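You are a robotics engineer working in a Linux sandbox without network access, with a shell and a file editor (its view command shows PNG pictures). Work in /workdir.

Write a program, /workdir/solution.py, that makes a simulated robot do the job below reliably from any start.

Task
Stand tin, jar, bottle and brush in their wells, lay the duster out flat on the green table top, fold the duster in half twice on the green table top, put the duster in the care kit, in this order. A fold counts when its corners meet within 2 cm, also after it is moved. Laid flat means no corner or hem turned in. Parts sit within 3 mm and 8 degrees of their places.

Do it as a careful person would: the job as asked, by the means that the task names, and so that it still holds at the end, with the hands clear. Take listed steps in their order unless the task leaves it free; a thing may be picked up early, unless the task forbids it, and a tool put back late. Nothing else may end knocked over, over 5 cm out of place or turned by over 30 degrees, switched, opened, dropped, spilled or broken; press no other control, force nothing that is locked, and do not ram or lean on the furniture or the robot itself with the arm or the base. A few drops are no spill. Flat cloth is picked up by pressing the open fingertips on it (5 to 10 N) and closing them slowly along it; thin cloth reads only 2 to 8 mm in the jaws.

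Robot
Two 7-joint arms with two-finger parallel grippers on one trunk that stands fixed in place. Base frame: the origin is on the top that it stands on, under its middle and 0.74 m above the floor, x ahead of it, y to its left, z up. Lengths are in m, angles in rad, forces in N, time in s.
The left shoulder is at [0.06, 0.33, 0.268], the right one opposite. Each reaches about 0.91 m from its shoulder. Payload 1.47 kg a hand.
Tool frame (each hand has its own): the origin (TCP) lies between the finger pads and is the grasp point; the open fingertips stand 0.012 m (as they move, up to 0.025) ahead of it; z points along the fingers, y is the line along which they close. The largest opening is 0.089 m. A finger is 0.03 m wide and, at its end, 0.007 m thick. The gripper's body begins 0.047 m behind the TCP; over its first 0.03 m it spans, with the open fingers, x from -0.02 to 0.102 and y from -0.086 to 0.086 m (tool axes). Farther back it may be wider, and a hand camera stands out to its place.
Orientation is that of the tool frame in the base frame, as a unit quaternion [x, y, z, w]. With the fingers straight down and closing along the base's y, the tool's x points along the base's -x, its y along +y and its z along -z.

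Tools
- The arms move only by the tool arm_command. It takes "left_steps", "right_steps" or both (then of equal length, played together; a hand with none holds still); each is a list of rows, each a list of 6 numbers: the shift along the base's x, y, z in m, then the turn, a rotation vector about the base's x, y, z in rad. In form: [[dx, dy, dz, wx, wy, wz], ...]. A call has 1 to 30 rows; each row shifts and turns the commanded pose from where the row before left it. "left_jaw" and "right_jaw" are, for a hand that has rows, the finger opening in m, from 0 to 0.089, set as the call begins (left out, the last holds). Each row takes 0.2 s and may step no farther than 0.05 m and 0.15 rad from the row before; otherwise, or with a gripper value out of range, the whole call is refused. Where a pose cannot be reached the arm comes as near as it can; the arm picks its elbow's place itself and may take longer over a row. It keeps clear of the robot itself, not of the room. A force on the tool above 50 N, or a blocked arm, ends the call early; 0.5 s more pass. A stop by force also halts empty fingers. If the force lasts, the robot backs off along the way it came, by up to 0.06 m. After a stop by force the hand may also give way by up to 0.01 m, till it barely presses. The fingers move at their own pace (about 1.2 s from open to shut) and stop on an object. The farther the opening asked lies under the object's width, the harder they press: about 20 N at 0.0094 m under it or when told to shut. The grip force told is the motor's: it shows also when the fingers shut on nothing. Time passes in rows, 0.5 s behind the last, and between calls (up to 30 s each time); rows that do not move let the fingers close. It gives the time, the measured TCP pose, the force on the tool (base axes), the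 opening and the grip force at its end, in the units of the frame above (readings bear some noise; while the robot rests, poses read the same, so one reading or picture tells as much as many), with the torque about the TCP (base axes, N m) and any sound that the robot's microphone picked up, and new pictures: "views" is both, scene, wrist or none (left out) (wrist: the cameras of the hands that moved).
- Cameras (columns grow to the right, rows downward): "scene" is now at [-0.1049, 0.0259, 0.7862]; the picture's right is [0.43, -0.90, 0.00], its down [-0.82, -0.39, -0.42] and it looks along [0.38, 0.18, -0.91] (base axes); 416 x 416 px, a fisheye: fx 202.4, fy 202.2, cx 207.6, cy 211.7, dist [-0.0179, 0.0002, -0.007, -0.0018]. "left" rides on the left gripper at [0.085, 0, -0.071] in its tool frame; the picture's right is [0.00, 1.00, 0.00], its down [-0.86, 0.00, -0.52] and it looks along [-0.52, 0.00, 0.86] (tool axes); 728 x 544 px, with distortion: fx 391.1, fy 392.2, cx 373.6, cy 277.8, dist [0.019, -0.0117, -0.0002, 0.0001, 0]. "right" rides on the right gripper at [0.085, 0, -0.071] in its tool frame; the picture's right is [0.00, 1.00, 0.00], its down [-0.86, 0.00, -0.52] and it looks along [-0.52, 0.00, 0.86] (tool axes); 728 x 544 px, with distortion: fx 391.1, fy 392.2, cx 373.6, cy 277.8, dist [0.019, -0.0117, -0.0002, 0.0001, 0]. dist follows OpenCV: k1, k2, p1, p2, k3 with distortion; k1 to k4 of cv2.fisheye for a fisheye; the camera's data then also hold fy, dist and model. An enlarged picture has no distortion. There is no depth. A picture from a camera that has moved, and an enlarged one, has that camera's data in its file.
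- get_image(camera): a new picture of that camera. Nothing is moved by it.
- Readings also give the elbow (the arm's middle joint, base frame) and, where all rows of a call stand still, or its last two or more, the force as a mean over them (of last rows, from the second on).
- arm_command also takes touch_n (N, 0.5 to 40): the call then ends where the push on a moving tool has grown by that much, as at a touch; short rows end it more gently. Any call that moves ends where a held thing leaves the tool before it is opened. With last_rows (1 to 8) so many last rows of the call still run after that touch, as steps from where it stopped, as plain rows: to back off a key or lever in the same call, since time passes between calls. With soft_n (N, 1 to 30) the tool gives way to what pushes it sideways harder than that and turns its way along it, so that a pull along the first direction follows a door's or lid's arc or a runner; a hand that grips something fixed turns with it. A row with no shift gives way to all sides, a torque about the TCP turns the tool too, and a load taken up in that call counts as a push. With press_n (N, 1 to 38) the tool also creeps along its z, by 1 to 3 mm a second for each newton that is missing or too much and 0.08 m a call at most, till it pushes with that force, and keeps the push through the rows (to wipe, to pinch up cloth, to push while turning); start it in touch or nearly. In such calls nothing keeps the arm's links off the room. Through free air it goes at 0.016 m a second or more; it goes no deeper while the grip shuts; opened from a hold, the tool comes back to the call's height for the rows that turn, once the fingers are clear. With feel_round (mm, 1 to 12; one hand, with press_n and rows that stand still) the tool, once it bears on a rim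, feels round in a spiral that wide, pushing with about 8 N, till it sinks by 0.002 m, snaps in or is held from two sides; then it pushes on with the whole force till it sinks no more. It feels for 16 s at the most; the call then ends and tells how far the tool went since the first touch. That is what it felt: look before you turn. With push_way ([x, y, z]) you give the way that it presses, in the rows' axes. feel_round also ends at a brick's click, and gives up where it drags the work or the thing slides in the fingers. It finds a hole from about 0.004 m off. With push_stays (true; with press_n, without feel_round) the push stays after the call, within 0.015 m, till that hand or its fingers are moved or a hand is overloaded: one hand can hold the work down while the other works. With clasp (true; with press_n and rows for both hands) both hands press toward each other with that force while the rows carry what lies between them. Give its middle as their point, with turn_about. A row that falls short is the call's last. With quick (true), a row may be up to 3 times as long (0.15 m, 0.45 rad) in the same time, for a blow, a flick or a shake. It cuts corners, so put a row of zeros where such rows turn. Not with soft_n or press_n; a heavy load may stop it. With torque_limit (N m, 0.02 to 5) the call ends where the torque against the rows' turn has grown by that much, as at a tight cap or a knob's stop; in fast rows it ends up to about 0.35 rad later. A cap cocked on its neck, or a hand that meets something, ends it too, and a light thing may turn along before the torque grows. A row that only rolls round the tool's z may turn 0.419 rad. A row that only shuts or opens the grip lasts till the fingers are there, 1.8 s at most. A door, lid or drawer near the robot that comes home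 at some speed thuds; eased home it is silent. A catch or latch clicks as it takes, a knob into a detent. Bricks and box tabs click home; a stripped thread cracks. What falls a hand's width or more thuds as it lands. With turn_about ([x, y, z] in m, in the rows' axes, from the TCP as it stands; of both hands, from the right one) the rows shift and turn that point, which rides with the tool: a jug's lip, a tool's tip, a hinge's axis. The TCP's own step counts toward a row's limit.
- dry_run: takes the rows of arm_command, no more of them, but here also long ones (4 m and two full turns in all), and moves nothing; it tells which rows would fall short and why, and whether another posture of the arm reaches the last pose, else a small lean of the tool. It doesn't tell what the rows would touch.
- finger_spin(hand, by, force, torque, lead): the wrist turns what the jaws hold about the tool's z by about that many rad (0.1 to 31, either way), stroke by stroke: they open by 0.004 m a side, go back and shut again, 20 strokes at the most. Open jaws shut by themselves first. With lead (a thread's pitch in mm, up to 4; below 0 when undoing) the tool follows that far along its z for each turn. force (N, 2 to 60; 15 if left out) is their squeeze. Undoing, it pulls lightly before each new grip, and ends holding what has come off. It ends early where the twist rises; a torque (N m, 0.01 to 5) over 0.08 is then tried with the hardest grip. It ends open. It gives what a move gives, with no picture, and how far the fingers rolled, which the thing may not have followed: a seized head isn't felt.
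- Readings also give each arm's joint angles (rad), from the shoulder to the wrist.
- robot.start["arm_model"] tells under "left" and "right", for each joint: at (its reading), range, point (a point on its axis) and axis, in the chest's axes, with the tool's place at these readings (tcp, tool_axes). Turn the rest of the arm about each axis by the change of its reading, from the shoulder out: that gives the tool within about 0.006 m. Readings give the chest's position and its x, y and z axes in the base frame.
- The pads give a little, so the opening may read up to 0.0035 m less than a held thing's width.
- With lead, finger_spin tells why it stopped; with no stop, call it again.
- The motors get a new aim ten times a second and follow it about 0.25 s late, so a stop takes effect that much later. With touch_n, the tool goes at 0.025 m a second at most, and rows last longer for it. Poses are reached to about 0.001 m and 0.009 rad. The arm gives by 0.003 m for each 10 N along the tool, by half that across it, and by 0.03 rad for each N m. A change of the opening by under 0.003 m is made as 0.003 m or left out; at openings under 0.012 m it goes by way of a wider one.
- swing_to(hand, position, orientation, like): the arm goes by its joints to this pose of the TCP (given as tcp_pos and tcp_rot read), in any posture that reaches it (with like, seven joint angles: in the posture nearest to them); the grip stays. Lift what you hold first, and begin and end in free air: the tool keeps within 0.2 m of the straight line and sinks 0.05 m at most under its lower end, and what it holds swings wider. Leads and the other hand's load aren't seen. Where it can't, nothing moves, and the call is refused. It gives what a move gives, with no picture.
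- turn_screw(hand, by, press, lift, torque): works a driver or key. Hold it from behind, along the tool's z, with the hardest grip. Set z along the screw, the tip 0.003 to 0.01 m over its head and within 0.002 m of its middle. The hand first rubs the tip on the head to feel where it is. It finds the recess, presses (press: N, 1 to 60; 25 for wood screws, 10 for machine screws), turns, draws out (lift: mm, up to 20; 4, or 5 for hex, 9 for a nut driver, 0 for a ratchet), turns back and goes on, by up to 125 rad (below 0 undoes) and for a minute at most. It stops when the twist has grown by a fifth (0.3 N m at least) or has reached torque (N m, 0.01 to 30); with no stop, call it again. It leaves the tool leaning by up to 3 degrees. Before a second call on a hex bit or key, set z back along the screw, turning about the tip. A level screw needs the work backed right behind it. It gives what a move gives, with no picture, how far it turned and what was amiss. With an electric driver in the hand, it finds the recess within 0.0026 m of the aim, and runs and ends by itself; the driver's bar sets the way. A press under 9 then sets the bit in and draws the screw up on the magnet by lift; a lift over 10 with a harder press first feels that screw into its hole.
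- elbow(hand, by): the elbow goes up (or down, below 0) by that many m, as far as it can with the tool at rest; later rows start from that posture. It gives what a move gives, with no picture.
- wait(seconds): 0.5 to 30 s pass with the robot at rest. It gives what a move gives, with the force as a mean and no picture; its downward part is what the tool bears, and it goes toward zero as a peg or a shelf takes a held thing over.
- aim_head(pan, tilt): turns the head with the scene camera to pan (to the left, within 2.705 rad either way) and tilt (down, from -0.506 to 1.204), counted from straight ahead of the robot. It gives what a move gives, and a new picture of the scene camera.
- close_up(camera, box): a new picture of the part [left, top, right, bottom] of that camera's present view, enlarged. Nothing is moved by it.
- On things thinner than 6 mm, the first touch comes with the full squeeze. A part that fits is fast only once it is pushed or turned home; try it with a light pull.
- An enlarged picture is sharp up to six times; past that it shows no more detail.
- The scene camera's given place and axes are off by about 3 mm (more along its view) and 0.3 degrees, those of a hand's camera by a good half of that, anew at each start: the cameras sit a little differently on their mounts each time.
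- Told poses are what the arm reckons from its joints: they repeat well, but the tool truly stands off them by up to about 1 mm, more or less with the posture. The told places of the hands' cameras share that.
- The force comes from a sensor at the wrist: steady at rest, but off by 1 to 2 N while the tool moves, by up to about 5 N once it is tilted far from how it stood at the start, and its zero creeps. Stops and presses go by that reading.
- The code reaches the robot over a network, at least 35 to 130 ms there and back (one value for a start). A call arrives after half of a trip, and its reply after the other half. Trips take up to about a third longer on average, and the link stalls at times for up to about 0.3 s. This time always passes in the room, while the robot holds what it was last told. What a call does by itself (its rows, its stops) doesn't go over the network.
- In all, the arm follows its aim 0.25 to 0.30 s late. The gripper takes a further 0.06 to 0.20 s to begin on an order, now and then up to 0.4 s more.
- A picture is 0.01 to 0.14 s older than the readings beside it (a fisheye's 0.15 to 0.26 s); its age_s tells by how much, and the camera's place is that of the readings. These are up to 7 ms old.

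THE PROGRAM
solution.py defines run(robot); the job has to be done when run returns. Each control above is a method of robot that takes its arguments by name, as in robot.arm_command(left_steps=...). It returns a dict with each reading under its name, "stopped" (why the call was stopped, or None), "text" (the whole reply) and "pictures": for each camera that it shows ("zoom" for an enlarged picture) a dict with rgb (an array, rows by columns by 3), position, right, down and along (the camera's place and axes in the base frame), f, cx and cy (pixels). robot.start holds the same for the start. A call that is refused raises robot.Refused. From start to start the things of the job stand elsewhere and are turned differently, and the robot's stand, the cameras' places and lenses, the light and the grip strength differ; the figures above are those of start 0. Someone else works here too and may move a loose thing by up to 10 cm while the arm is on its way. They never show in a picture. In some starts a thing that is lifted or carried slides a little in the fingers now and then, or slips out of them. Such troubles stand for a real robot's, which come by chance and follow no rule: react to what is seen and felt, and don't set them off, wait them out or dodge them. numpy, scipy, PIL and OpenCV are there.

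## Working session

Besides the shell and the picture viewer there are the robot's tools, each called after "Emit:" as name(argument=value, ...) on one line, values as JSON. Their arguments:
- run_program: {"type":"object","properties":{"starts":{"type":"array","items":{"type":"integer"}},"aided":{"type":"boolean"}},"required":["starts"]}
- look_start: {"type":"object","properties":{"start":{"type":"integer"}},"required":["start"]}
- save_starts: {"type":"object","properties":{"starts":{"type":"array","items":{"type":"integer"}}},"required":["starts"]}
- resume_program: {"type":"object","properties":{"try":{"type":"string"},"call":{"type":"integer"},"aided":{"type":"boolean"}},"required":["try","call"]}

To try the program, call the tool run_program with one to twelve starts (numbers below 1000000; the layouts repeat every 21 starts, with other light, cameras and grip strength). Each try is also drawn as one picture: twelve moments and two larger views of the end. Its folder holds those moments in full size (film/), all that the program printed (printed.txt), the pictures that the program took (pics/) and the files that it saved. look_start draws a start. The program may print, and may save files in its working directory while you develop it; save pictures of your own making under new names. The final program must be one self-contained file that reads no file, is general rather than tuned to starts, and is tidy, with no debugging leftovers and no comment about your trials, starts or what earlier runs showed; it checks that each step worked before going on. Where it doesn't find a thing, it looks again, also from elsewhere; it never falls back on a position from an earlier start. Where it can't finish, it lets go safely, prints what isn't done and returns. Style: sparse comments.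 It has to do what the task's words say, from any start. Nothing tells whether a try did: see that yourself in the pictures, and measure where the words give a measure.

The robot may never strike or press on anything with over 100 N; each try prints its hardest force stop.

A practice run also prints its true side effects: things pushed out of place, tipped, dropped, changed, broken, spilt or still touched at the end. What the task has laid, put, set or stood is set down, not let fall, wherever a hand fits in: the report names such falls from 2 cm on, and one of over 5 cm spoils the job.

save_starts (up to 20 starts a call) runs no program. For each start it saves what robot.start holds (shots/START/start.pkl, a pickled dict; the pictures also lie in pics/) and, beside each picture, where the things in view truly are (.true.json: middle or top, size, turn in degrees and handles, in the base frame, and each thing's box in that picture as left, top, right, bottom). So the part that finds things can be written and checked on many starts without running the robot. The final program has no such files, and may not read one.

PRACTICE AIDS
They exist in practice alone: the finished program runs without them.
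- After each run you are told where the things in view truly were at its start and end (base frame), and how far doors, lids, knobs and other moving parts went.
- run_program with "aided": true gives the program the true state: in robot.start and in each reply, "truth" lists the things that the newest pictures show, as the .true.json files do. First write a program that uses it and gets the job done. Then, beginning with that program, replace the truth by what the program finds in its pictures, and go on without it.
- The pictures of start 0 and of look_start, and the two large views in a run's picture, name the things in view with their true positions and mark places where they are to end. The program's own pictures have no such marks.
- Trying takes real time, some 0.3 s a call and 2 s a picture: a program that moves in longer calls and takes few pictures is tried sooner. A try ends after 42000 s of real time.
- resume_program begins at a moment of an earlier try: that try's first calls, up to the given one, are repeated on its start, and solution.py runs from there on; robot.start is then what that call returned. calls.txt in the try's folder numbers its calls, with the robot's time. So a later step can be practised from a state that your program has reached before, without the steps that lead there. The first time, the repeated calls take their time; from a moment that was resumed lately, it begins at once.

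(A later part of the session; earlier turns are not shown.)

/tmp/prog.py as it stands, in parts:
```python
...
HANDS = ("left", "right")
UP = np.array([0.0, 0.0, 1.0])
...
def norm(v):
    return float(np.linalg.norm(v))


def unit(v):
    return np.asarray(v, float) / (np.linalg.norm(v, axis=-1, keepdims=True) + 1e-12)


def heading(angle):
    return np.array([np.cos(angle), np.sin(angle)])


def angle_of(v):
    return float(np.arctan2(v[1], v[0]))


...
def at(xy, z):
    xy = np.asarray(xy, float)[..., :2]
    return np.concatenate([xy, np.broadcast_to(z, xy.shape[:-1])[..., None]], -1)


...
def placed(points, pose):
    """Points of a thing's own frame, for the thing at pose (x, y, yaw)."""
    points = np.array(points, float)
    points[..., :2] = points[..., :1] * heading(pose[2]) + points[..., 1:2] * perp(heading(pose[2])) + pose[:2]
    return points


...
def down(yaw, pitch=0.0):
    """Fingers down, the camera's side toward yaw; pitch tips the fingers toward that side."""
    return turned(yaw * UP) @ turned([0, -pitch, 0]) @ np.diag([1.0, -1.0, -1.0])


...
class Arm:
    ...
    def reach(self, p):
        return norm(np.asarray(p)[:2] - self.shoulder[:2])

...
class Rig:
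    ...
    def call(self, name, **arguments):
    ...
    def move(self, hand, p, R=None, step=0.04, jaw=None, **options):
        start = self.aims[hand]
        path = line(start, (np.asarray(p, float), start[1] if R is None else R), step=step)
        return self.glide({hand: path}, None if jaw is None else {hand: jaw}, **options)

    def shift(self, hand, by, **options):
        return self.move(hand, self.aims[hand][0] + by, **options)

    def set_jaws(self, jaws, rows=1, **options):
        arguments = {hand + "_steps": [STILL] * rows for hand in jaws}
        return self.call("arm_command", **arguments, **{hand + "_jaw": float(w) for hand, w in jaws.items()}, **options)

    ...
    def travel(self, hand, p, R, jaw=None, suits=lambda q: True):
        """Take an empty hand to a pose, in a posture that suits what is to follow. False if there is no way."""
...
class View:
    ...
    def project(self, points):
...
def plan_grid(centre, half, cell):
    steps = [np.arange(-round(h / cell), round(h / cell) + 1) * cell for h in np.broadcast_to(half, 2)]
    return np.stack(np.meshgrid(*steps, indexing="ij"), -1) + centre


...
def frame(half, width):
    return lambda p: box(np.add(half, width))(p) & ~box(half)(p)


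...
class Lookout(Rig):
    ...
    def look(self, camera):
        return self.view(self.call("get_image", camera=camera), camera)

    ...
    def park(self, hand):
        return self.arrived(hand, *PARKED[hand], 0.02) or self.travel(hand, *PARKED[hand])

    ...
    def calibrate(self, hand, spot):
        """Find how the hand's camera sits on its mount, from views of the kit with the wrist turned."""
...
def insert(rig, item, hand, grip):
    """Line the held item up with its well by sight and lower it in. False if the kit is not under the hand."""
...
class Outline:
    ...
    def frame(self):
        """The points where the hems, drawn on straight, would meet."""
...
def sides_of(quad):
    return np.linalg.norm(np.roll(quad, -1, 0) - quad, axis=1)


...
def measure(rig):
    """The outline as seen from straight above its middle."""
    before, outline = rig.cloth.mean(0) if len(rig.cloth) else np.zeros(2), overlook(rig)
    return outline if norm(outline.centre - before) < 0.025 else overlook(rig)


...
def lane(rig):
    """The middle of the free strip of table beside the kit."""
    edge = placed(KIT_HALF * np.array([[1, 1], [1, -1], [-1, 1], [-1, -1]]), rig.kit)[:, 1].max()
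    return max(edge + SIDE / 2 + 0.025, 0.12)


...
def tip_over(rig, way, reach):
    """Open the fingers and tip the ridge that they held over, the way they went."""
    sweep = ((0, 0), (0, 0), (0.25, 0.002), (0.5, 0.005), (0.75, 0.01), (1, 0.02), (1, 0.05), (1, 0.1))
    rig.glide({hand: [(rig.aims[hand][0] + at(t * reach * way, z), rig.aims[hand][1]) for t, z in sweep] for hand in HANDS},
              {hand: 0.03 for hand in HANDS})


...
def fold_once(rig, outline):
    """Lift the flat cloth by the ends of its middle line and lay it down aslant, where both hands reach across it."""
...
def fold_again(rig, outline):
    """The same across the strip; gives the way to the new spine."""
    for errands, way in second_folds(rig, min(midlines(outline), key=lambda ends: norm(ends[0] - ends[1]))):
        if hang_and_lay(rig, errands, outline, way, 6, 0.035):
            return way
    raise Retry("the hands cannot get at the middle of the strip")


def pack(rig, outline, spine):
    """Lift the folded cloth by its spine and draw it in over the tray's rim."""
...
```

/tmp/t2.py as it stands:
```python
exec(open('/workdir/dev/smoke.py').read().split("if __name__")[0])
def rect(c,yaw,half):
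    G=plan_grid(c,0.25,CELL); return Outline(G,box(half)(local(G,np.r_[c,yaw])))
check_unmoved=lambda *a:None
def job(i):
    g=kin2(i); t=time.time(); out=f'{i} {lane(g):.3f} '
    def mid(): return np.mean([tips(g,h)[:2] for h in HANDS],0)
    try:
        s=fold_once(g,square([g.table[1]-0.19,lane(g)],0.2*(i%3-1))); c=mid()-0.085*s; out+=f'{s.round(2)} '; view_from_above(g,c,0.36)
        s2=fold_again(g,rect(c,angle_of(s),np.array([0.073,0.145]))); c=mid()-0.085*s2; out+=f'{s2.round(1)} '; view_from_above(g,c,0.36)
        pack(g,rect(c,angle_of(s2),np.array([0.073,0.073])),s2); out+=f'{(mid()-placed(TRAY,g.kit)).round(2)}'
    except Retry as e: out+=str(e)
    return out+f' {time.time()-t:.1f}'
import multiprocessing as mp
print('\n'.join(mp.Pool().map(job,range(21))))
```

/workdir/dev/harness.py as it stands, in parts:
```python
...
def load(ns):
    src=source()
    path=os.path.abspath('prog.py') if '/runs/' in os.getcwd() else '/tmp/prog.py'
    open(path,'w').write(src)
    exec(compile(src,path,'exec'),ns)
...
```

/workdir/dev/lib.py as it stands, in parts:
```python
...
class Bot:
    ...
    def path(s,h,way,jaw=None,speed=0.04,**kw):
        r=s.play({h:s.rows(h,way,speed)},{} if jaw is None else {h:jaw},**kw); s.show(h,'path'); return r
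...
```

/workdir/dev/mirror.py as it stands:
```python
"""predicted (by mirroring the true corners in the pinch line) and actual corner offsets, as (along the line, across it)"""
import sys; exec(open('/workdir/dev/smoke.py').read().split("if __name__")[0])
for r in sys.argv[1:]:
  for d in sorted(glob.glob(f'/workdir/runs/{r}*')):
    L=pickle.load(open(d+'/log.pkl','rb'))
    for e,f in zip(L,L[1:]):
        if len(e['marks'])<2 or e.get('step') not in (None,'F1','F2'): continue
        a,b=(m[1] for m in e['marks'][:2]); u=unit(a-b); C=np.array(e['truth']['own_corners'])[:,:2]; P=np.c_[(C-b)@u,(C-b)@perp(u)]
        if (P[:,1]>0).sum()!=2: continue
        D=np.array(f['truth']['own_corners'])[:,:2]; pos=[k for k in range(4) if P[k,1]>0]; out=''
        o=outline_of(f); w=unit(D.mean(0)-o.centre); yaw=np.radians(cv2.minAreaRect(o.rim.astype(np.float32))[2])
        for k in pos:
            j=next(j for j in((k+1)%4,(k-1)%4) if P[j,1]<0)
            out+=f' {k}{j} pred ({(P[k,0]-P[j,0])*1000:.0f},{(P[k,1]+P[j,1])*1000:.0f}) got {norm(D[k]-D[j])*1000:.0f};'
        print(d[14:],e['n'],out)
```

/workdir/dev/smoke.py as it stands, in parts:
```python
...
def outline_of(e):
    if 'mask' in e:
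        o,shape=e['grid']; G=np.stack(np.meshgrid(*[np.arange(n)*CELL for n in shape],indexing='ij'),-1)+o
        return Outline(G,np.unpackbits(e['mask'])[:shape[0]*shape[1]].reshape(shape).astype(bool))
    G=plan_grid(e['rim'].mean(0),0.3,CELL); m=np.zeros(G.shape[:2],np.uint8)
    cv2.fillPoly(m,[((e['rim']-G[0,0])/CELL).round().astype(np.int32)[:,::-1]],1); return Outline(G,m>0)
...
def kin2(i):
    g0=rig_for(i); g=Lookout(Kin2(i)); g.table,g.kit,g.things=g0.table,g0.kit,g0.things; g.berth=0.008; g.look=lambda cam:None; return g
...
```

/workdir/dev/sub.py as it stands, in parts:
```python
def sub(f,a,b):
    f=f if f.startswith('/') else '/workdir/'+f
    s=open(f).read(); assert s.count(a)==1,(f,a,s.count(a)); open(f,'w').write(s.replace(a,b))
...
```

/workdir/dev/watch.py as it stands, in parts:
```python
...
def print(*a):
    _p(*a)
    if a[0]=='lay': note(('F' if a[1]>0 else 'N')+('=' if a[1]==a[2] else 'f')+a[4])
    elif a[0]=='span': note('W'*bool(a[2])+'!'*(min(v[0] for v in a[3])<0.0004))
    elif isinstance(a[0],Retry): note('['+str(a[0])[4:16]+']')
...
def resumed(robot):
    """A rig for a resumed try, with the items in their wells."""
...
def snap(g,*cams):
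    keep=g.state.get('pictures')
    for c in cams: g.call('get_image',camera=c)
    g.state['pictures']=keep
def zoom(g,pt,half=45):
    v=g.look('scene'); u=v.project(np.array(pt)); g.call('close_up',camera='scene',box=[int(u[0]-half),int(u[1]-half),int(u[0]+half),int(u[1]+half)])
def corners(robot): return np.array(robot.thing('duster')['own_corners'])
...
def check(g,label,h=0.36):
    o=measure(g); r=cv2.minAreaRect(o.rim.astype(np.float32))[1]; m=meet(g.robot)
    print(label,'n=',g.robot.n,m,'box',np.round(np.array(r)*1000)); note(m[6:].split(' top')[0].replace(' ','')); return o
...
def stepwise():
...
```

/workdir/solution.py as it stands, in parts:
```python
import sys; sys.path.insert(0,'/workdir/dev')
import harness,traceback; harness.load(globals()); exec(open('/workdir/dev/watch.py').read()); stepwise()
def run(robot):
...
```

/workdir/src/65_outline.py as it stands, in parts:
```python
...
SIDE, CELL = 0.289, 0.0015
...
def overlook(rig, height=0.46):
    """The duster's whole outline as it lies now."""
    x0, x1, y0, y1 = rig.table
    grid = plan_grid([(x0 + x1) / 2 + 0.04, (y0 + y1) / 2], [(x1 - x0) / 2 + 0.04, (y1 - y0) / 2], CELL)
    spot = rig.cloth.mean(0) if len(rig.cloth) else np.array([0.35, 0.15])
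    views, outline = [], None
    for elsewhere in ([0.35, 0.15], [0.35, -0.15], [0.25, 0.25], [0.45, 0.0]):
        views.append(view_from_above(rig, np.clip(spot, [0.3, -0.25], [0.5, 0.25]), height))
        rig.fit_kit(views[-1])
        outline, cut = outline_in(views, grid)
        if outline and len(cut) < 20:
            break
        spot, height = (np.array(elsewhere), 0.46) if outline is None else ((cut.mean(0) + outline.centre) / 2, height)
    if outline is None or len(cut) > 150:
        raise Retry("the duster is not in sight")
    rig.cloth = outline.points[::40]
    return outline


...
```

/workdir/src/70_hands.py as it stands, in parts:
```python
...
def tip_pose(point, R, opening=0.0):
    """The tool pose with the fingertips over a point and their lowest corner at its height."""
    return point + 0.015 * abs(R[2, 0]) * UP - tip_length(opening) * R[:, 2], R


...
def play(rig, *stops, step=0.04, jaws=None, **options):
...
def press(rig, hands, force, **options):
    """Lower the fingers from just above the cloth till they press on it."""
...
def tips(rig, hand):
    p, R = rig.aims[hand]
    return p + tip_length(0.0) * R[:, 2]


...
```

```bash
cd /workdir && cat > dev/x2.py <<'EOF'
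import sys; sys.path.insert(0,'/workdir/dev')
import harness,traceback; harness.load(globals()); exec(open('/workdir/dev/watch.py').read()); stepwise()
def run(robot):
    robot,g=resumed(robot); g.berth=0.008
    try:
        g.park('right'); g.calibrate('left',g.kit[:2]+[0,0.06])
        o=measure(g); print('frame',(o.frame()*1000).round().tolist(),(corners(robot)[:,:2]*1000).round().tolist()); s=fold_once(g,o)
        o=check(g,'F1'); s=fold_again(g,o)
        o=check(g,'F2'); pack(g,o,s)
        o=check(g,'PK')
    except Exception: print('CRASH',traceback.format_exc()[-400:].replace('\n',' '))
EOF
cp dev/x2.py solution.py; python /tmp/t2.py
```

```text
0 0.120 [-0.85  0.52] [1. 0.] [0.07 0.  ] 8.3
1 0.132 [-0.94  0.34] [1. 0.] the hands cannot take the duster to the kit 20.4
2 0.120 [-0.73  0.68] [1. 0.] [ 0.07 -0.  ] 5.3
3 0.120 [-0.85  0.52] [1. 0.] [ 0.07 -0.  ] 8.3
4 0.120 [-0.73  0.68] [1. 0.] [ 0.07 -0.  ] 6.4
5 0.180 [-0.85  0.52] [1. 0.] [0.07 0.01] 8.5
6 0.120 [-0.73  0.68] [1. 0.] [ 0.07 -0.  ] 5.3
7 0.121 [-0.73  0.68] [1. 0.] the hands cannot take the duster to the kit 5.0
8 0.180 [-0.85  0.52] [1. 0.] [0.07 0.  ] 9.6
9 0.120 [-0.73  0.68] [1. 0.] [ 0.07 -0.01] 5.7
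10 0.120 [-0.73  0.68] [1. 0.] the hands cannot take the duster to the kit 5.3
11 0.120 [-0.73  0.68] [1. 0.] [ 0.07 -0.  ] 5.7
12 0.157 [-0.85  0.52] [1. 0.] [0.07 0.  ] 7.4
13 0.120 [-0.73  0.68] [1. 0.] [0.07 0.  ] 6.0
14 0.120 [-0.73  0.68] [1. 0.] [0.07 0.  ] 5.4
15 0.120 [-0.73  0.68] [1. 0.] [0.07 0.  ] 5.7
16 0.140 [-0.73  0.68] [1. 0.] [ 0.07 -0.01] 5.4
17 0.120 [-0.85  0.52] [1. 0.] [0.07 0.  ] 9.2
18 0.134 [-0.85  0.52] [1. 0.] [0.07 0.  ] 7.7
19 0.217 [-0.85  0.52] [1. 0.] the hands cannot take the duster to the kit 8.4
20 0.120 [-0.73  0.68] [1. 0.] [0.07 0.  ] 5.8
```

Emit:
resume_program(try="058_start4", call=323, aided=true)

```text
start 4: the program ran to its end; ended at 777 s after 99 calls; force stops 0; side effects: none; picture: runs/073_start4/film.png
truly, at the start (base frame, m): care kit middle [0.46, -0.238, 0.015], turned 89.0 degrees; horsehair brush middle [0.238, -0.107, 0.018], turned 162.0 degrees; balm tin middle [0.263, -0.349, 0.014], turned -115.0 degrees; wax jar middle [0.166, -0.18, 0.021], turned 34.0 degrees; lotion bottle middle [0.327, 0.007, 0.042], turned 154.0 degrees; duster middle [0.32, 0.21, 0.016], its own corners [[0.358, 0.094, 0.001], [0.325, 0.194, 0.001], [0.223, 0.299, 0.001], [0.392, 0.233, 0.001]], 25% lying open; green table top top [0.25, 0.012, 0.0], turned 0.0 degrees; care kit top [0.461, -0.188, 0.005], turned 89.0 degrees
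truly, at the end (base frame, m): care kit middle [0.46, -0.238, 0.015], turned 89.0 degrees; horsehair brush middle [0.457, -0.337, 0.03], turned 179.0 degrees; balm tin middle [0.521, -0.327, 0.026], turned -112.0 degrees; wax jar middle [0.395, -0.314, 0.033], turned -23.0 degrees; lotion bottle middle [0.392, -0.36, 0.054], turned 11.0 degrees; duster middle [0.479, -0.185, 0.01], its own corners [[0.396, -0.248, 0.008], [0.426, -0.236, 0.006], [0.412, -0.25, 0.007], [0.407, -0.252, 0.013]], 24% lying open; green table top top [0.25, 0.012, 0.0], turned 0.0 degrees; care kit top [0.461, -0.188, 0.005], turned 89.0 degrees
```

```bash
cd /workdir && grep -hE '^## .|^      > [^s]' runs/073*/trace.txt | cut -c4-260; python dev/mirror.py 073; python dev/lshow.py 5 300 073
```

```text
mount [ 2.8  2.4 -0.9  0.5  0.5  0. ] 3 0.36179316256242444
look n=8 area 1.029 sides [288 282 289 282] 0.98 (array([ 1., 11.,  2.,  2.]), array([289., 292.]), array([293., 295.]))
look n=10 area 1.032 sides [290 282 290 282] 0.98 (array([ 1., 10.,  3.,  3.]), array([289., 292.]), array([295., 295.]))
frame [[530.0, 280.0], [237.0, 275.0], [244.0, -20.0], [536.0, -8.0]] [[246.0, -19.0], [244.0, 266.0], [531.0, 280.0], [538.0, -5.0]]
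over [387, 132, 60] [[-141,-151,4],[-143,134,1],[144,148,1],[151,-137,1]] [285. 287. 285. 292.] [-0.0, -0.0]
pinched n= 38 [0.002, 0.002]
pinch [388, 132, 2] [[-125,-150,5],[-127,136,1],[126,151,1],[134,-140,1]] [286. 253. 291. 259.] [-0.0, -0.0]
hang [534, 67, 160] [[-89,-118,28],[61,122,34],[93,116,30],[-80,-111,28]] [283.  33. 285.  11.] [-0.0, -0.0]
look n=54 area 0.526 sides [296 142 285 137] 0.51 
F1 n= 54 pairs [9, 22] all 294 top 0.015 box [299. 150.]
over [417, 138, 54] [[-23,-159,1],[118,79,5],[138,87,3],[-14,-157,1]] [277.  22. 287.   9.] [-0.12, -0.08]
pinched n= 69 [0.0054, 0.0031]
pinch [418, 139, 3] [[-12,-138,1],[103,54,4],[121,60,2],[-2,-132,2]] [224.  19. 228.  12.] [-0.12, -0.07]
hang [300, 59, 144] [[-3,-57,9],[12,-52,35],[16,-66,28],[-6,-62,28]] [30. 16. 22. 20.] [-0.11, -0.08]
look n=80 area 0.280 sides [142 156 144 146] 0.28 
F2 n= 80 pairs [12, 19] all 38 top 0.017 box [154. 159.]
over [490, 59, 58] [[-137,-63,1],[-101,-52,2],[-108,-70,3],[-126,-65,6]] [38. 19. 19. 12.] [-0.1, -0.1]
pinched n= 91 [0.0041, 0.0048]
pinch [491, 59, 4] [[-114,-64,1],[-78,-53,1],[-84,-73,2],[-101,-66,5]] [38. 21. 19. 14.] [-0.1, -0.1]
hang [328, -187, 173] [[-13,-52,56],[-1,-44,82],[0,-58,70],[-15,-57,73]] [30. 18. 15. 18.] [-0.09, -0.1]
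look n=99 area 0.279 sides [150 142 156 130] 0.24 
PK n= 99 pairs [13, 20] all 32 top 0.031 box [163. 154.]
073_start4 10  03 pred (-7,-4) got 9; 12 pred (-7,-8) got 22;
073_start4 54  01 pred (-6,18) got 38; 32 pred (0,-6) got 19;
```

View /workdir/viz/m.png

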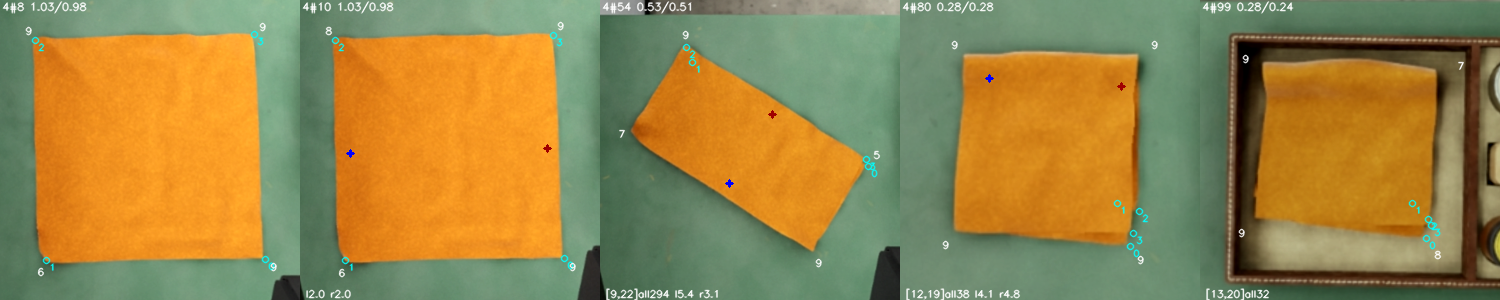

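Emit:
resume_program(try="061_start5", call=172, aided=true)

```text
start 5: the program ran to its end; ended at 466 s after 73 calls; force stops 0; side effects: none; picture: runs/074_start5/film.png
truly, at the start (base frame, m): care kit middle [0.451, -0.152, 0.015], turned 96.0 degrees; horsehair brush middle [0.203, -0.195, 0.018], turned -158.0 degrees; balm tin middle [0.214, 0.024, 0.014], turned 112.0 degrees; wax jar middle [0.287, -0.357, 0.021], turned 123.0 degrees; lotion bottle middle [0.178, -0.054, 0.042], turned 41.0 degrees; duster middle [0.343, 0.28, 0.02], its own corners [[0.384, 0.165, 0.001], [0.379, 0.273, 0.003], [0.252, 0.386, 0.001], [0.374, 0.253, 0.051]], 19% lying open; green table top top [0.25, 0.062, 0.0], turned 0.0 degrees; care kit top [0.446, -0.101, 0.005], turned 96.0 degrees
truly, at the end (base frame, m): care kit middle [0.451, -0.151, 0.015], turned 96.0 degrees; horsehair brush middle [0.46, -0.249, 0.03], turned -174.0 degrees; balm tin middle [0.522, -0.231, 0.026], turned 52.0 degrees; wax jar middle [0.395, -0.234, 0.033], turned 135.0 degrees; lotion bottle middle [0.398, -0.28, 0.054], turned 70.0 degrees; duster middle [0.45, -0.092, 0.012], its own corners [[0.359, -0.127, 0.006], [0.365, -0.108, 0.013], [0.4, -0.164, 0.013], [0.402, -0.159, 0.016]], 27% lying open; green table top top [0.25, 0.062, 0.0], turned 0.0 degrees; care kit top [0.446, -0.101, 0.005], turned 96.0 degrees
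```

```bash
cd /workdir && nproc && cat > /tmp/t3.py <<'EOF'
exec(open('/workdir/dev/smoke.py').read().split("if __name__")[0])
for i in range(21):
    g=kin2(i); T=placed(TRAY,g.kit); print(i,'kit',g.kit[:2].round(3),round(np.degrees(g.kit[2])),'tray',T.round(3),'reachL',round(g.arms['left'].reach(T),2),'R',round(g.arms['right'].reach(T),2),'table',g.table.round(2), 'lane',round(lane(g),3))
EOF
python /tmp/t3.py; grep -hE '^## .|^      > [^s]' runs/074*/trace.txt | cut -c4-260; python dev/mirror.py 074; python dev/lshow.py 5 300 074
```

```text
2
0 kit [ 0.475 -0.272] 90 tray [ 0.475 -0.222] reachL 0.69 R 0.43 table [-0.1   0.59 -0.33  0.48] lane 0.12
1 kit [ 0.402 -0.195] 93 tray [ 0.399 -0.145] reachL 0.58 R 0.39 table [-0.15  0.54 -0.4   0.53] lane 0.132
2 kit [ 0.446 -0.211] 89 tray [ 0.447 -0.161] reachL 0.62 R 0.42 table [-0.09  0.6  -0.45  0.48] lane 0.12
3 kit [ 0.478 -0.285] 89 tray [ 0.479 -0.235] reachL 0.7 R 0.43 table [-0.1   0.6  -0.44  0.48] lane 0.12
4 kit [ 0.46  -0.238] 89 tray [ 0.461 -0.188] reachL 0.65 R 0.43 table [-0.1   0.59 -0.44  0.47] lane 0.12
5 kit [ 0.451 -0.152] 96 tray [ 0.446 -0.102] reachL 0.58 R 0.45 table [-0.1   0.6  -0.09  0.52] lane 0.18
6 kit [ 0.456 -0.225] 89 tray [ 0.457 -0.175] reachL 0.64 R 0.43 table [-0.1   0.6  -0.44  0.48] lane 0.12
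7 kit [ 0.455 -0.215] -99 tray [ 0.447 -0.265] reachL 0.71 R 0.39 table [-0.1   0.6  -0.13  0.48] lane 0.121
8 kit [ 0.401 -0.145] 92 tray [ 0.399 -0.095] reachL 0.54 R 0.41 table [-0.14  0.54 -0.02  0.52] lane 0.18
9 kit [ 0.459 -0.22 ] 85 tray [ 0.463 -0.17 ] reachL 0.64 R 0.43 table [-0.09  0.6  -0.45  0.48] lane 0.12
10 kit [ 0.435 -0.262] -98 tray [ 0.428 -0.312] reachL 0.74 R 0.37 table [-0.1   0.6  -0.32  0.48] lane 0.12
11 kit [ 0.453 -0.262] 88 tray [ 0.455 -0.212] reachL 0.67 R 0.41 table [ 0.09  0.6  -0.44  0.48] lane 0.12
12 kit [ 0.468 -0.172] 94 tray [ 0.464 -0.122] reachL 0.61 R 0.45 table [ 0.11  0.6  -0.46  0.48] lane 0.157
13 kit [ 0.456 -0.263] 93 tray [ 0.453 -0.213] reachL 0.67 R 0.41 table [-0.1   0.6  -0.44  0.48] lane 0.12
14 kit [ 0.435 -0.212] 91 tray [ 0.434 -0.162] reachL 0.62 R 0.41 table [-0.1   0.6  -0.24  0.48] lane 0.12
15 kit [ 0.455 -0.209] 94 tray [ 0.451 -0.159] reachL 0.63 R 0.43 table [-0.09  0.6  -0.09  0.52] lane 0.12
16 kit [ 0.451 -0.192] 84 tray [ 0.456 -0.142] reachL 0.62 R 0.44 table [-0.1   0.59 -0.45  0.48] lane 0.14
17 kit [ 0.416 -0.205] 92 tray [ 0.414 -0.155] reachL 0.6 R 0.4 table [-0.14  0.56 -0.39  0.53] lane 0.12
18 kit [ 0.469 -0.193] 93 tray [ 0.466 -0.143] reachL 0.62 R 0.45 table [-0.1   0.58 -0.44  0.48] lane 0.134
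19 kit [ 0.36  -0.107] 89 tray [ 0.361 -0.057] reachL 0.49 R 0.41 table [-0.14  0.55 -0.4   0.54] lane 0.217
20 kit [ 0.439 -0.25 ] 90 tray [ 0.439 -0.2  ] reachL 0.65 R 0.4 table [-0.1   0.6  -0.44  0.48] lane 0.12
mount [-1.5 -0.1 -0.2 -0.7  0.1  0.1] 3 0.6484069970000457
look n=10 area 1.037 sides [285 293 287 281] 0.98 (array([8., 2., 1., 7.]), array([291., 292.]), array([296., 296.]))
look n=12 area 1.036 sides [283 292 287 284] 0.98 (array([9., 2., 0., 8.]), array([292., 291.]), array([296., 296.]))
frame [[231.0, 352.0], [207.0, 59.0], [497.0, 32.0], [524.0, 323.0]] [[233.0, 341.0], [204.0, 58.0], [498.0, 34.0], [518.0, 319.0]]
over [365, 190, 60] [[-132,151,4],[-161,-132,1],[133,-156,9],[153,129,1]] [284. 295. 286. 286.] [-0.02, 0.0]
pinched n= 23 [0.0022, 0.0022]
pinch [365, 190, 2] [[-113,154,3],[-142,-136,1],[117,-157,10],[137,132,1]] [291. 260. 290. 251.] [-0.02, -0.0]
hang [539, 156, 159] [[55,132,31],[-93,-113,25],[-82,-121,24],[57,124,36]] [286.  14. 282.  10.] [-0.02, 0.0]
look n=32 area 0.530 sides [297 144 289 138] 0.51 
F1 n= 32 pairs [7, 10] all 291 top 0.014 box [300. 152.]
over [422, 230, 54] [[126,90,1],[-21,-161,1],[-18,-163,10],[129,84,1]] [291.  10. 288.   7.] [-0.15, -0.04]
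pinched n= 45 [0.0029, 0.0036]
pinch [424, 231, 3] [[111,60,1],[-4,-134,1],[-1,-132,10],[110,55,1]] [226.  10. 218.   5.] [-0.16, -0.04]
hang [299, 99, 143] [[9,-71,29],[8,-62,23],[-13,-67,27],[10,-56,36]] [11. 22. 27. 17.] [-0.14, -0.04]
look n=53 area 0.277 sides [143 146 145 147] 0.26 
F2 n= 53 pairs [22, 10] all 35 top 0.025 box [153. 155.]
over [492, 101, 58] [[-113,-74,1],[-128,-67,1],[-127,-67,11],[-94,-62,2]] [17. 10. 35. 22.] [-0.1, -0.1]
pinched n= 63 [0.0043, 0.0101]
pinch [493, 101, 4] [[-88,-74,1],[-105,-65,1],[-100,-66,11],[-69,-62,2]] [19. 11. 33. 22.] [-0.1, -0.1]
hang [315, -115, 172] [[1,-22,22],[-28,-5,38],[-3,-51,69],[11,-41,55]] [37. 61. 22. 39.] [-0.1, -0.09]
look n=71 area 0.149 sides [132  84 170  70] 0.27 
look n=73 area 0.146 sides [143  66 169  70] 0.27 
PK n= 73 pairs [21, 6] all 66 top 0.029 box [171.  79.]
074_start5 12  03 pred (-3,3) got 7; 12 pred (-2,2) got 4;
074_start5 32  10 pred (-5,6) got 17; 23 pred (-3,10) got 33;
```

View /workdir/viz/m.png

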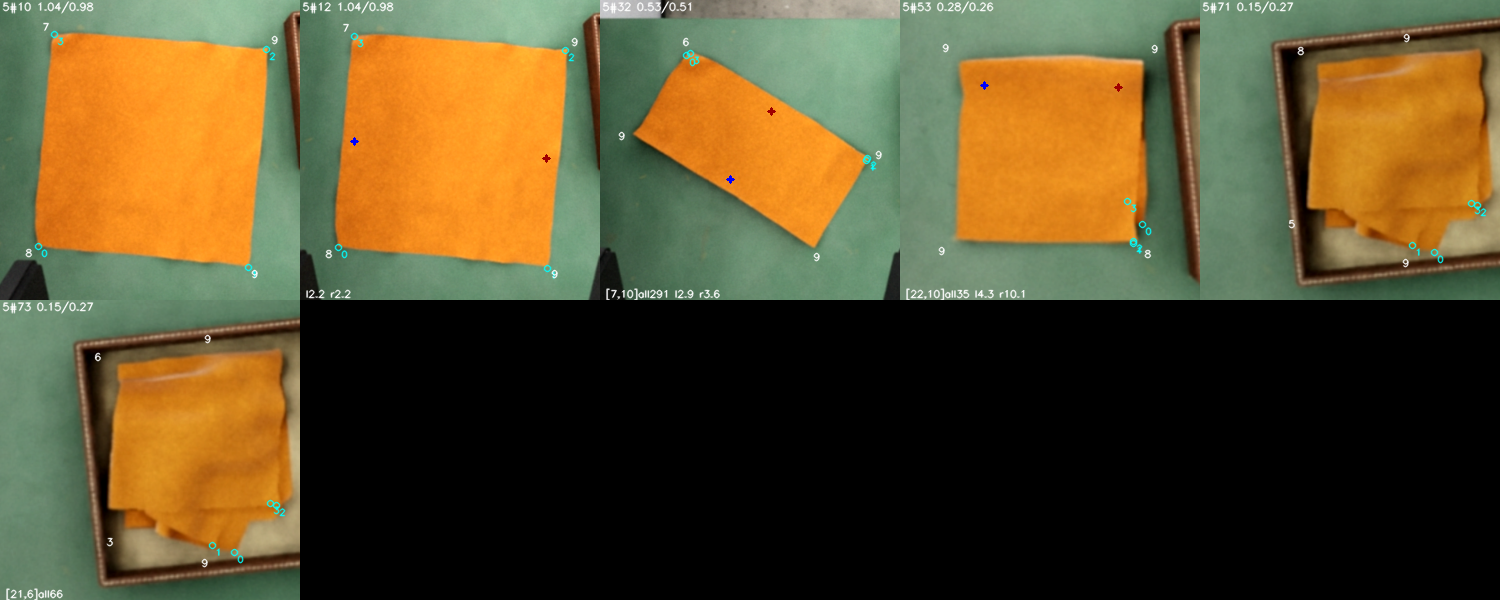

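```bash
cd /workdir && python - <<'EOF'
exec(open('/workdir/dev/sub.py').read())
sub('src/65_outline.py',"""    x0, x1, y0, y1 = rig.table
    grid = plan_grid([(x0 + x1) / 2 + 0.04, (y0 + y1) / 2], [(x1 - x0) / 2 + 0.04, (y1 - y0) / 2], CELL)
""","""    x0, x1, y0, y1 = rig.table + [0, 0.08, 0, 0]
    y0 = min(y0, rig.kit[1] - 0.2)
    grid = plan_grid([(x0 + x1) / 2, (y0 + y1) / 2], [(x1 - x0) / 2, (y1 - y0) / 2], CELL)
""")
EOF
cat dev/sub.py dev/zs.py; grep -nE '^\[' runs/074*/trace.txt | sed -n '1,75p' | cut -c1-110 | awk 'NR>=28 && NR<=56'; head -3 runs/074*/calls.txt; tail -3 runs/074*/calls.txt
```

```text
def sub(f,a,b):
    f=f if f.startswith('/') else '/workdir/'+f
    s=open(f).read(); assert s.count(a)==1,(f,a,s.count(a)); open(f,'w').write(s.replace(a,b))
def between(f,a,b,new):
    f='/workdir/'+f; s=open(f).read(); i=s.index(a); k=s.index(b,i) if b else len(s); open(f,'w').write(s[:i]+new+s[k:])
"""zs.py cols px run: logged looks, then the zooms"""
import sys,glob; sys.path.insert(0,'/workdir/dev')
from lshow import *
px=int(sys.argv[2]); ims=[]
for r in sys.argv[3:]:
  for d in glob.glob('/workdir/runs/'+r+'*'):
    L=[(e['n'],cell(d,e,px)) for e in pickle.load(open(d+'/log.pkl','rb'))]
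    L+=[(int(f.split('/')[-1][:3]),cv2.resize(cv2.imread(f),(px,px),interpolation=cv2.INTER_AREA)) for f in glob.glob(d+'/rec/*zoom.png')]
    ims+=[im for n,im in sorted(L,key=lambda e:e[0])]
sheet(ims,int(sys.argv[1]))
71:[28 t=360.7 127s] arm_command {'left_jaw': 0.03, 'right_jaw': 0.03} L n=6 p=[0.4144, 0.3846, 0.0522] F=[0.3
74:[29 t=361.7 128s] arm_command {} L n=2 p=[0.4152, 0.3845, 0.1335] F=[0.3, 0.2, -0.1] o=0.0299/0.1 R n=2 p=[
77:[30 t=365.9 130s] arm_command {} R n=18 p=[0.3305, -0.3847, 0.3305] F=[0.3, 0.1, -0.4] o=0.0299/0.0
79:[31 t=368.6 132s] arm_command {'left_jaw': 0.089} L n=10 p=[0.3663, 0.2321, 0.3607] F=[0.8, 0.6, 0.1] o=0.0
81:[32 t=None 133s] get_image {'camera': 'left'}
85:[33 t=373.0 136s] swing_to {} L n=0 p=[0.3717, 0.2603, 0.1698] F=[0.4, -0.1, -0.2] o=0.0889/0.1
87:[34 t=374.4 137s] arm_command {'left_jaw': 0.075} L n=1 p=[0.372, 0.2603, 0.1701] F=[0.4, 0.0, -0.1] o=0.07
89:[35 t=378.2 141s] swing_to {} R n=0 p=[0.4708, 0.0804, 0.17] F=[-0.9, -0.1, 0.1] o=0.0299/0.1
91:[36 t=379.6 141s] arm_command {'right_jaw': 0.075} R n=1 p=[0.4703, 0.081, 0.1699] F=[-0.7, -0.2, 0.0] o=0.
93:[37 t=382.0 143s] arm_command {'left_jaw': 0.075, 'right_jaw': 0.075} L n=4 p=[0.372, 0.2606, 0.0794] F=[0.
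96:[38 t=None 144s] get_image {'camera': 'scene'}
99:[39 t=385.4 150s] arm_command {'touch_n': 6} L n=5 p=[0.3721, 0.2605, 0.0307] F=[0.2, -0.2, -0.4] o=0.0749/
102:[40 t=387.0 156s] arm_command {'press_n': 6.0, 'push_way': [0, 0, -1]} L n=5 p=[0.3722, 0.2608, 0.0205] F=
105:[41 t=388.6 161s] arm_command {'press_n': 6.0, 'push_way': [0, 0, -1]} L n=5 p=[0.3725, 0.2608, 0.0202] F=
108:[42 t=392.8 188s] arm_command {'left_jaw': 0.005, 'right_jaw': 0.005, 'press_n': 6.0, 'push_way': [0, 0, -
111:[43 t=399.0 230s] arm_command {'left_jaw': 0.0, 'right_jaw': 0.0, 'press_n': 6.0, 'push_way': [0, 0, -1]} 
114:[44 t=400.6 241s] arm_command {'left_jaw': 0.0078, 'right_jaw': 0.0078, 'press_n': 6.0, 'push_way': [0, 0,
117:[45 t=402.6 255s] arm_command {'left_jaw': 0.0, 'right_jaw': 0.0, 'press_n': 6.0, 'push_way': [0, 0, -1]} 
121:[46 t=None 257s] get_image {'camera': 'scene'}
124:[47 t=407.9 297s] arm_command {} L n=21 p=[0.2981, 0.1586, 0.1687] F=[-0.1, -0.4, -0.8] o=0.0029/26.4 R n=
127:[48 t=None 298s] get_image {'camera': 'scene'}
130:[49 t=411.4 321s] arm_command {} L n=14 p=[0.4805, 0.1587, 0.0368] F=[-0.1, -0.6, -0.1] o=0.0029/26.2 R n=
133:[50 t=414.2 333s] arm_command {'left_jaw': 0.03, 'right_jaw': 0.03} L n=8 p=[0.5153, 0.1583, 0.138] F=[0.0
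136:[51 t=417.6 335s] arm_command {} R n=13 p=[0.3298, -0.3857, 0.3301] F=[-0.1, 0.3, -0.8] o=0.0295/0.0
138:[52 t=420.9 337s] arm_command {'left_jaw': 0.089} L n=13 p=[0.3769, 0.1005, 0.3602] F=[0.6, 0.6, 0.0] o=0.
140:[53 t=None 338s] get_image {'camera': 'left'}
144:[54 t=424.2 341s] swing_to {} L n=0 p=[0.4928, 0.1578, 0.1705] F=[-0.1, -0.4, -0.5] o=0.0889/0.1
146:[55 t=425.6 342s] arm_command {'left_jaw': 0.06} L n=1 p=[0.4919, 0.1589, 0.17] F=[-0.1, -0.6, -0.6] o=0.0
148:[56 t=429.3 345s] arm_command {'right_jaw': 0.06} R n=13 p=[0.4919, -0.0759, 0.17] F=[-1.1, 0.2, -0.4] o=0
1 3.7 s swing_to
2 4.5 s arm_command
3 10.2 s arm_command
243 463.1 s get_image
244 466.2 s arm_command
245 466.3 s get_image
```

```bash
cd /workdir && cat >> dev/watch.py <<'EOF'
def rel(g,label,pic=False,half=40):
    p=np.mean([tips(g,h) for h in HANDS],0)
    if pic: zoom(g,p*[1,1,0.5]+[-0.02,0,0],half)
    else: snap(g,'scene')
    print(label,np.round(p*1000).astype(int).tolist(),str(np.round((corners(g.robot)-at(p,0))*1000).astype(int).tolist()).replace(' ',''))
def both(g,d,step=0.02,**k):
    play(g,{h:(g.aims[h][0]+d,g.aims[h][1]) for h in HANDS},step=step,**k)
EOF
cat > dev/x3.py <<'EOF'
import sys; sys.path.insert(0,'/workdir/dev')
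import harness,traceback; harness.load(globals()); exec(open('/workdir/dev/watch.py').read())
def run(robot):
    robot,g=resumed(robot); g.berth=0.008
    try:
        rel(g,'hang',True)
        for k,d in enumerate([(0,-20),(40,-13.5),(40,-13.5),(30,-28),(30,-28),(30,-29),(10,-2)]):
            both(g,np.array([d[0],0,d[1]])/1000); rel(g,'s',k in(0,1,2,4,6))
        tip_over(g,np.array([1.,0]),0.035); rel(g,'end',True)
    except Exception: print('CRASH',traceback.format_exc()[-400:].replace('\n',' '))
EOF
cp dev/x3.py solution.py; echo "grep -hE '^## .|^      > [^s]' /workdir/runs/\$1*/trace.txt | cut -c4-\${2:-200}" > dev/l.sh; chmod +x dev/l.sh; sed -i "s#L=\[(e\['n'\],cell(d,e,px)) for e in pickle.load(open(d+'/log.pkl','rb'))\]#L=[(e['n'],cell(d,e,px)) for e in pickle.load(open(d+'/log.pkl','rb'))] if os.path.exists(d+'/log.pkl') else []#" dev/zs.py
```

```text
(no output)
```

Emit:
resume_program(try="074_start5", call=219, aided=true)

```text
start 5: the program ran to its end; ended at 420 s after 24 calls; force stops 0; side effects: none; picture: runs/075_start5/film.png
truly, at the start (base frame, m): care kit middle [0.451, -0.152, 0.015], turned 96.0 degrees; horsehair brush middle [0.203, -0.195, 0.018], turned -158.0 degrees; balm tin middle [0.214, 0.024, 0.014], turned 112.0 degrees; wax jar middle [0.287, -0.357, 0.021], turned 123.0 degrees; lotion bottle middle [0.178, -0.054, 0.042], turned 41.0 degrees; duster middle [0.343, 0.28, 0.02], its own corners [[0.384, 0.165, 0.001], [0.379, 0.273, 0.003], [0.252, 0.386, 0.001], [0.374, 0.253, 0.051]], 19% lying open; green table top top [0.25, 0.062, 0.0], turned 0.0 degrees; care kit top [0.446, -0.101, 0.005], turned 96.0 degrees
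truly, at the end (base frame, m): care kit middle [0.451, -0.151, 0.015], turned 96.0 degrees; horsehair brush middle [0.46, -0.249, 0.03], turned -174.0 degrees; balm tin middle [0.522, -0.231, 0.026], turned 52.0 degrees; wax jar middle [0.395, -0.234, 0.033], turned 135.0 degrees; lotion bottle middle [0.398, -0.28, 0.054], turned 70.0 degrees; duster middle [0.438, 0.099, 0.003], its own corners [[0.379, 0.026, 0.001], [0.362, 0.033, 0.001], [0.364, 0.033, 0.011], [0.399, 0.038, 0.002]], 26% lying open; green table top top [0.25, 0.062, 0.0], turned 0.0 degrees; care kit top [0.446, -0.101, 0.005], turned 96.0 degrees
```

```bash
cd /workdir && dev/l.sh 075; python dev/zs.py 4 330 075
```

```text
hang [299, 99, 143] [[6,-71,29],[4,-62,23],[-16,-67,27],[7,-56,36]]
s [299, 99, 123] [[7,-71,9],[5,-61,3],[-16,-67,7],[8,-56,15]]
s [339, 99, 110] [[-11,-71,3],[-37,-66,1],[-39,-69,1],[3,-57,10]]
s [379, 99, 96] [[-37,-72,3],[-56,-67,1],[-58,-69,1],[-25,-58,12]]
s [409, 99, 68] [[-68,-73,4],[-86,-67,1],[-90,-68,9],[-53,-61,10]]
s [439, 99, 40] [[-87,-73,1],[-106,-67,1],[-107,-67,10],[-68,-60,2]]
s [469, 99, 11] [[-99,-74,1],[-115,-68,1],[-114,-68,10],[-80,-62,2]]
s [479, 99, 9] [[-100,-73,1],[-116,-67,1],[-115,-68,10],[-80,-61,2]]
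end [514, 99, 109] [[-135,-73,1],[-152,-66,1],[-150,-66,11],[-115,-61,2]]
```

View /workdir/viz/m.png

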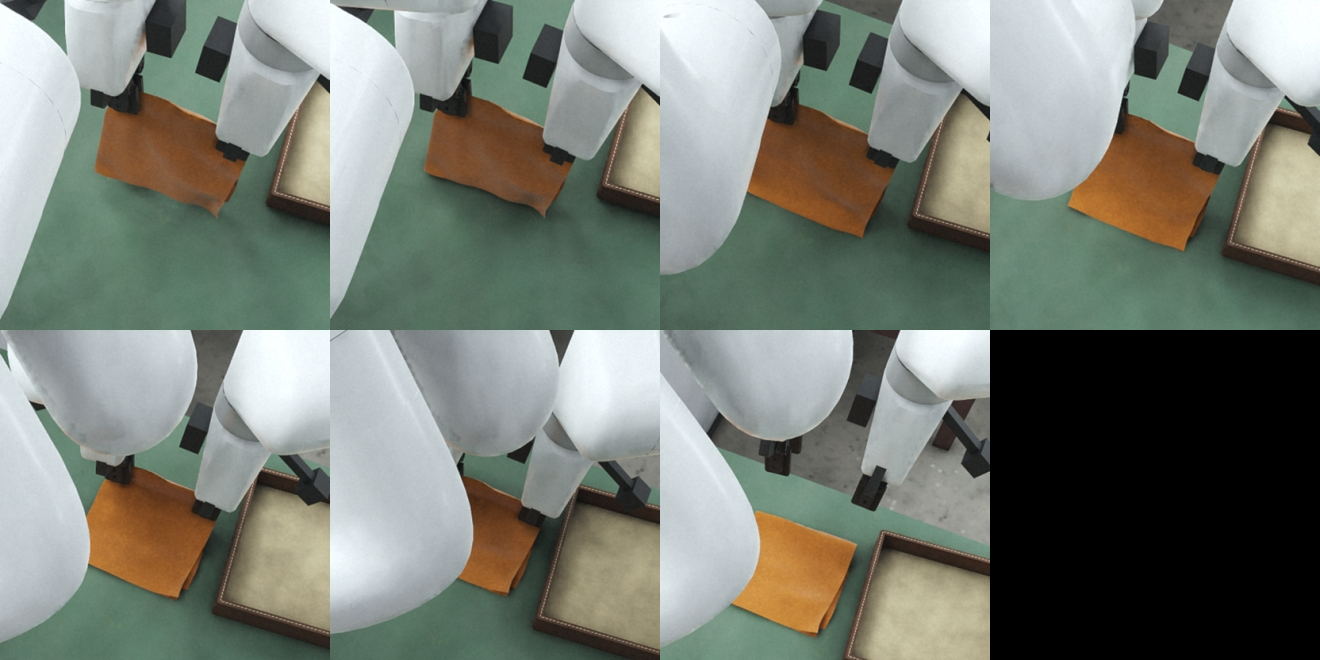

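```bash
cd /workdir && cat > /tmp/t4.py <<'EOF'
exec(open('/workdir/dev/smoke.py').read().split("if __name__")[0])
for d in sorted(glob.glob('/workdir/runs/06[01]*')+glob.glob('/workdir/runs/05[5-9]*')):
    if not os.path.exists(d+'/log.pkl'): continue
    L=pickle.load(open(d+'/log.pkl','rb')); out=''
    for e in L:
        t=e['truth']
        if not t or t['lies_open']<0.9: continue
        o=outline_of(e); F=o.frame(); C=np.array(t['own_corners']); k=cdist(C[:,:2],F).argmin(1)
        c=F.mean(0); s=[int(round(1000*((F[j]-C[i,:2])@unit(F[j]-c)))) for i,j in enumerate(k)]
        held=[int(cdist([m[1]],C[:,:2]).argmin()) for m in e['marks']]
        out+=' | '+' '.join(f"{s[i]}"+(f"^{C[i,2]*1000:.0f}" if C[i,2]>0.0025 else '') for i in range(4))+' >'+''.join(map(str,held))
    if out: print(d[14:],out)
EOF
python - <<'EOF'
import os
exec(open('/tmp/t4.py').read())
EOF
```

```text
055_start4  | -14^8 1 2 48 >10
056_start4  | -14^8 1 2 48 >10
058_start4  | -14^8 3 2 46 >10 | -3^4 13 2 -2 > | -4^4 12 1 -1 >23 | -4^5 9 0 -2 >10 | -7^5 24 2 -2 >
059_start4  | -4^4 11 2 -1 >0033003322 | -1^5 11 0 -1 >
061_start0  | 26^26 26 3^7 0 >01 | 1^21 26 2^7 -1 >01
061_start19  | 7 17^26 0 3 >32 | 4^12 5 0^5 13^15 >01 | 1 19^15 4 7^3 >
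061_start2  | 6^15 8 4 1^10 >03 | 1^20 6 3 1^8 >
061_start3  | 5^12 -4 1 6 >
061_start5  | 7^4 -1 3^9 6 >
```

```bash
cd /workdir && cat >> dev/watch.py <<'EOF'
def wzoom(g,hand,pt,half=0.03):
    v=g.look(hand); u=v.project(np.array(pt)); h=half*v.focal[0]/norm(pt-v.eye)
    g.call('close_up',camera=hand,box=[int(max(0,u[0]-h)),int(max(0,u[1]-h)),int(min(727,u[0]+h)),int(min(543,u[1]+h))])
def cs(g,label):
    snap(g,'scene'); C=corners(g.robot); print(label,str(np.round(C*1000).astype(int).tolist()).replace(' ',''),(sides_of(C)*1000).round())
EOF
cat > dev/x3.py <<'EOF'
import sys; sys.path.insert(0,'/workdir/dev')
import harness,traceback; harness.load(globals()); exec(open('/workdir/dev/watch.py').read())
def run(robot):
    robot,g=resumed(robot); g.berth=0.008
    try:
        cs(g,'start'); C=corners(robot); mid=C.mean(0); g.park('right')
        for k in (2,3,0):
            out=unit((C[k]-mid)[:2]); spot=C[k,:2]
            for yaw in (0.0,-0.8,0.8):
                if g.travel('left',at(spot-0.03*heading(yaw),0.05),down(yaw,-0.1),0.089): wzoom(g,'left',C[k]); break
            R=g.aims['left'][1]; R=down(angle_of(R[:,0]))
            g.set_jaws({'left':0.0}); g.move('left',*tip_pose(at(spot-0.008*out,0.03),R)); g.move('left',*tip_pose(at(spot-0.008*out,0.008),R),step=0.005)
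            press(g,['left'],10); cs(g,'pressed'); g.call('wait',seconds=8); g.shift('left',0.04*UP,step=0.01); cs(g,'lifted')
            g.travel('left',at(spot-0.03*heading(yaw),0.05),down(yaw,-0.1),0.089); wzoom(g,'left',C[k])
    except Exception: print('CRASH',traceback.format_exc()[-400:].replace('\n',' '))
EOF
cp dev/x3.py solution.py
```

```text
(no output)
```

Emit:
resume_program(try="061_start5", call=172, aided=true)

```text
start 5: the program ran to its end; ended at 310 s after 7 calls; force stops 1, the hardest at 54 N; side effects: care box is still touched; picture: runs/076_start5/film.png
truly, at the start (base frame, m): care kit middle [0.451, -0.152, 0.015], turned 96.0 degrees; horsehair brush middle [0.203, -0.195, 0.018], turned -158.0 degrees; balm tin middle [0.214, 0.024, 0.014], turned 112.0 degrees; wax jar middle [0.287, -0.357, 0.021], turned 123.0 degrees; lotion bottle middle [0.178, -0.054, 0.042], turned 41.0 degrees; duster middle [0.343, 0.28, 0.02], its own corners [[0.384, 0.165, 0.001], [0.379, 0.273, 0.003], [0.252, 0.386, 0.001], [0.374, 0.253, 0.051]], 19% lying open; green table top top [0.25, 0.062, 0.0], turned 0.0 degrees; care kit top [0.446, -0.101, 0.005], turned 96.0 degrees
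truly, at the end (base frame, m): care kit middle [0.469, -0.116, 0.015], turned 92.0 degrees; horsehair brush middle [0.472, -0.213, 0.03], turned -178.0 degrees; balm tin middle [0.535, -0.199, 0.026], turned 48.0 degrees; wax jar middle [0.408, -0.194, 0.033], turned 132.0 degrees; lotion bottle middle [0.408, -0.24, 0.054], turned 66.0 degrees; duster middle [0.364, 0.19, 0.001], its own corners [[0.233, 0.342, 0.004], [0.204, 0.058, 0.001], [0.498, 0.039, 0.012], [0.518, 0.319, 0.001]], 98% lying open; green table top top [0.25, 0.062, 0.0], turned 0.0 degrees; care kit top [0.467, -0.066, 0.005], turned 92.0 degrees
```

```bash
cd /workdir && dev/l.sh 076; python dev/zs.py 6 250 076
```

```text
start [[233,341,4],[204,58,1],[498,34,9],[518,319,1]] [284. 295. 286. 286.]
CRASH  None else {hand: jaw}, **options)            ~~~~~~~~~~^^^^^^^^^^^^^^^^^^^^^^^^^^^^^^^^^^^^^^^^^^^^^^^^^^^^^^^^^^^^^^^   File "/workdir/runs/076_start5/prog.py", line 403, in glide     reply
```

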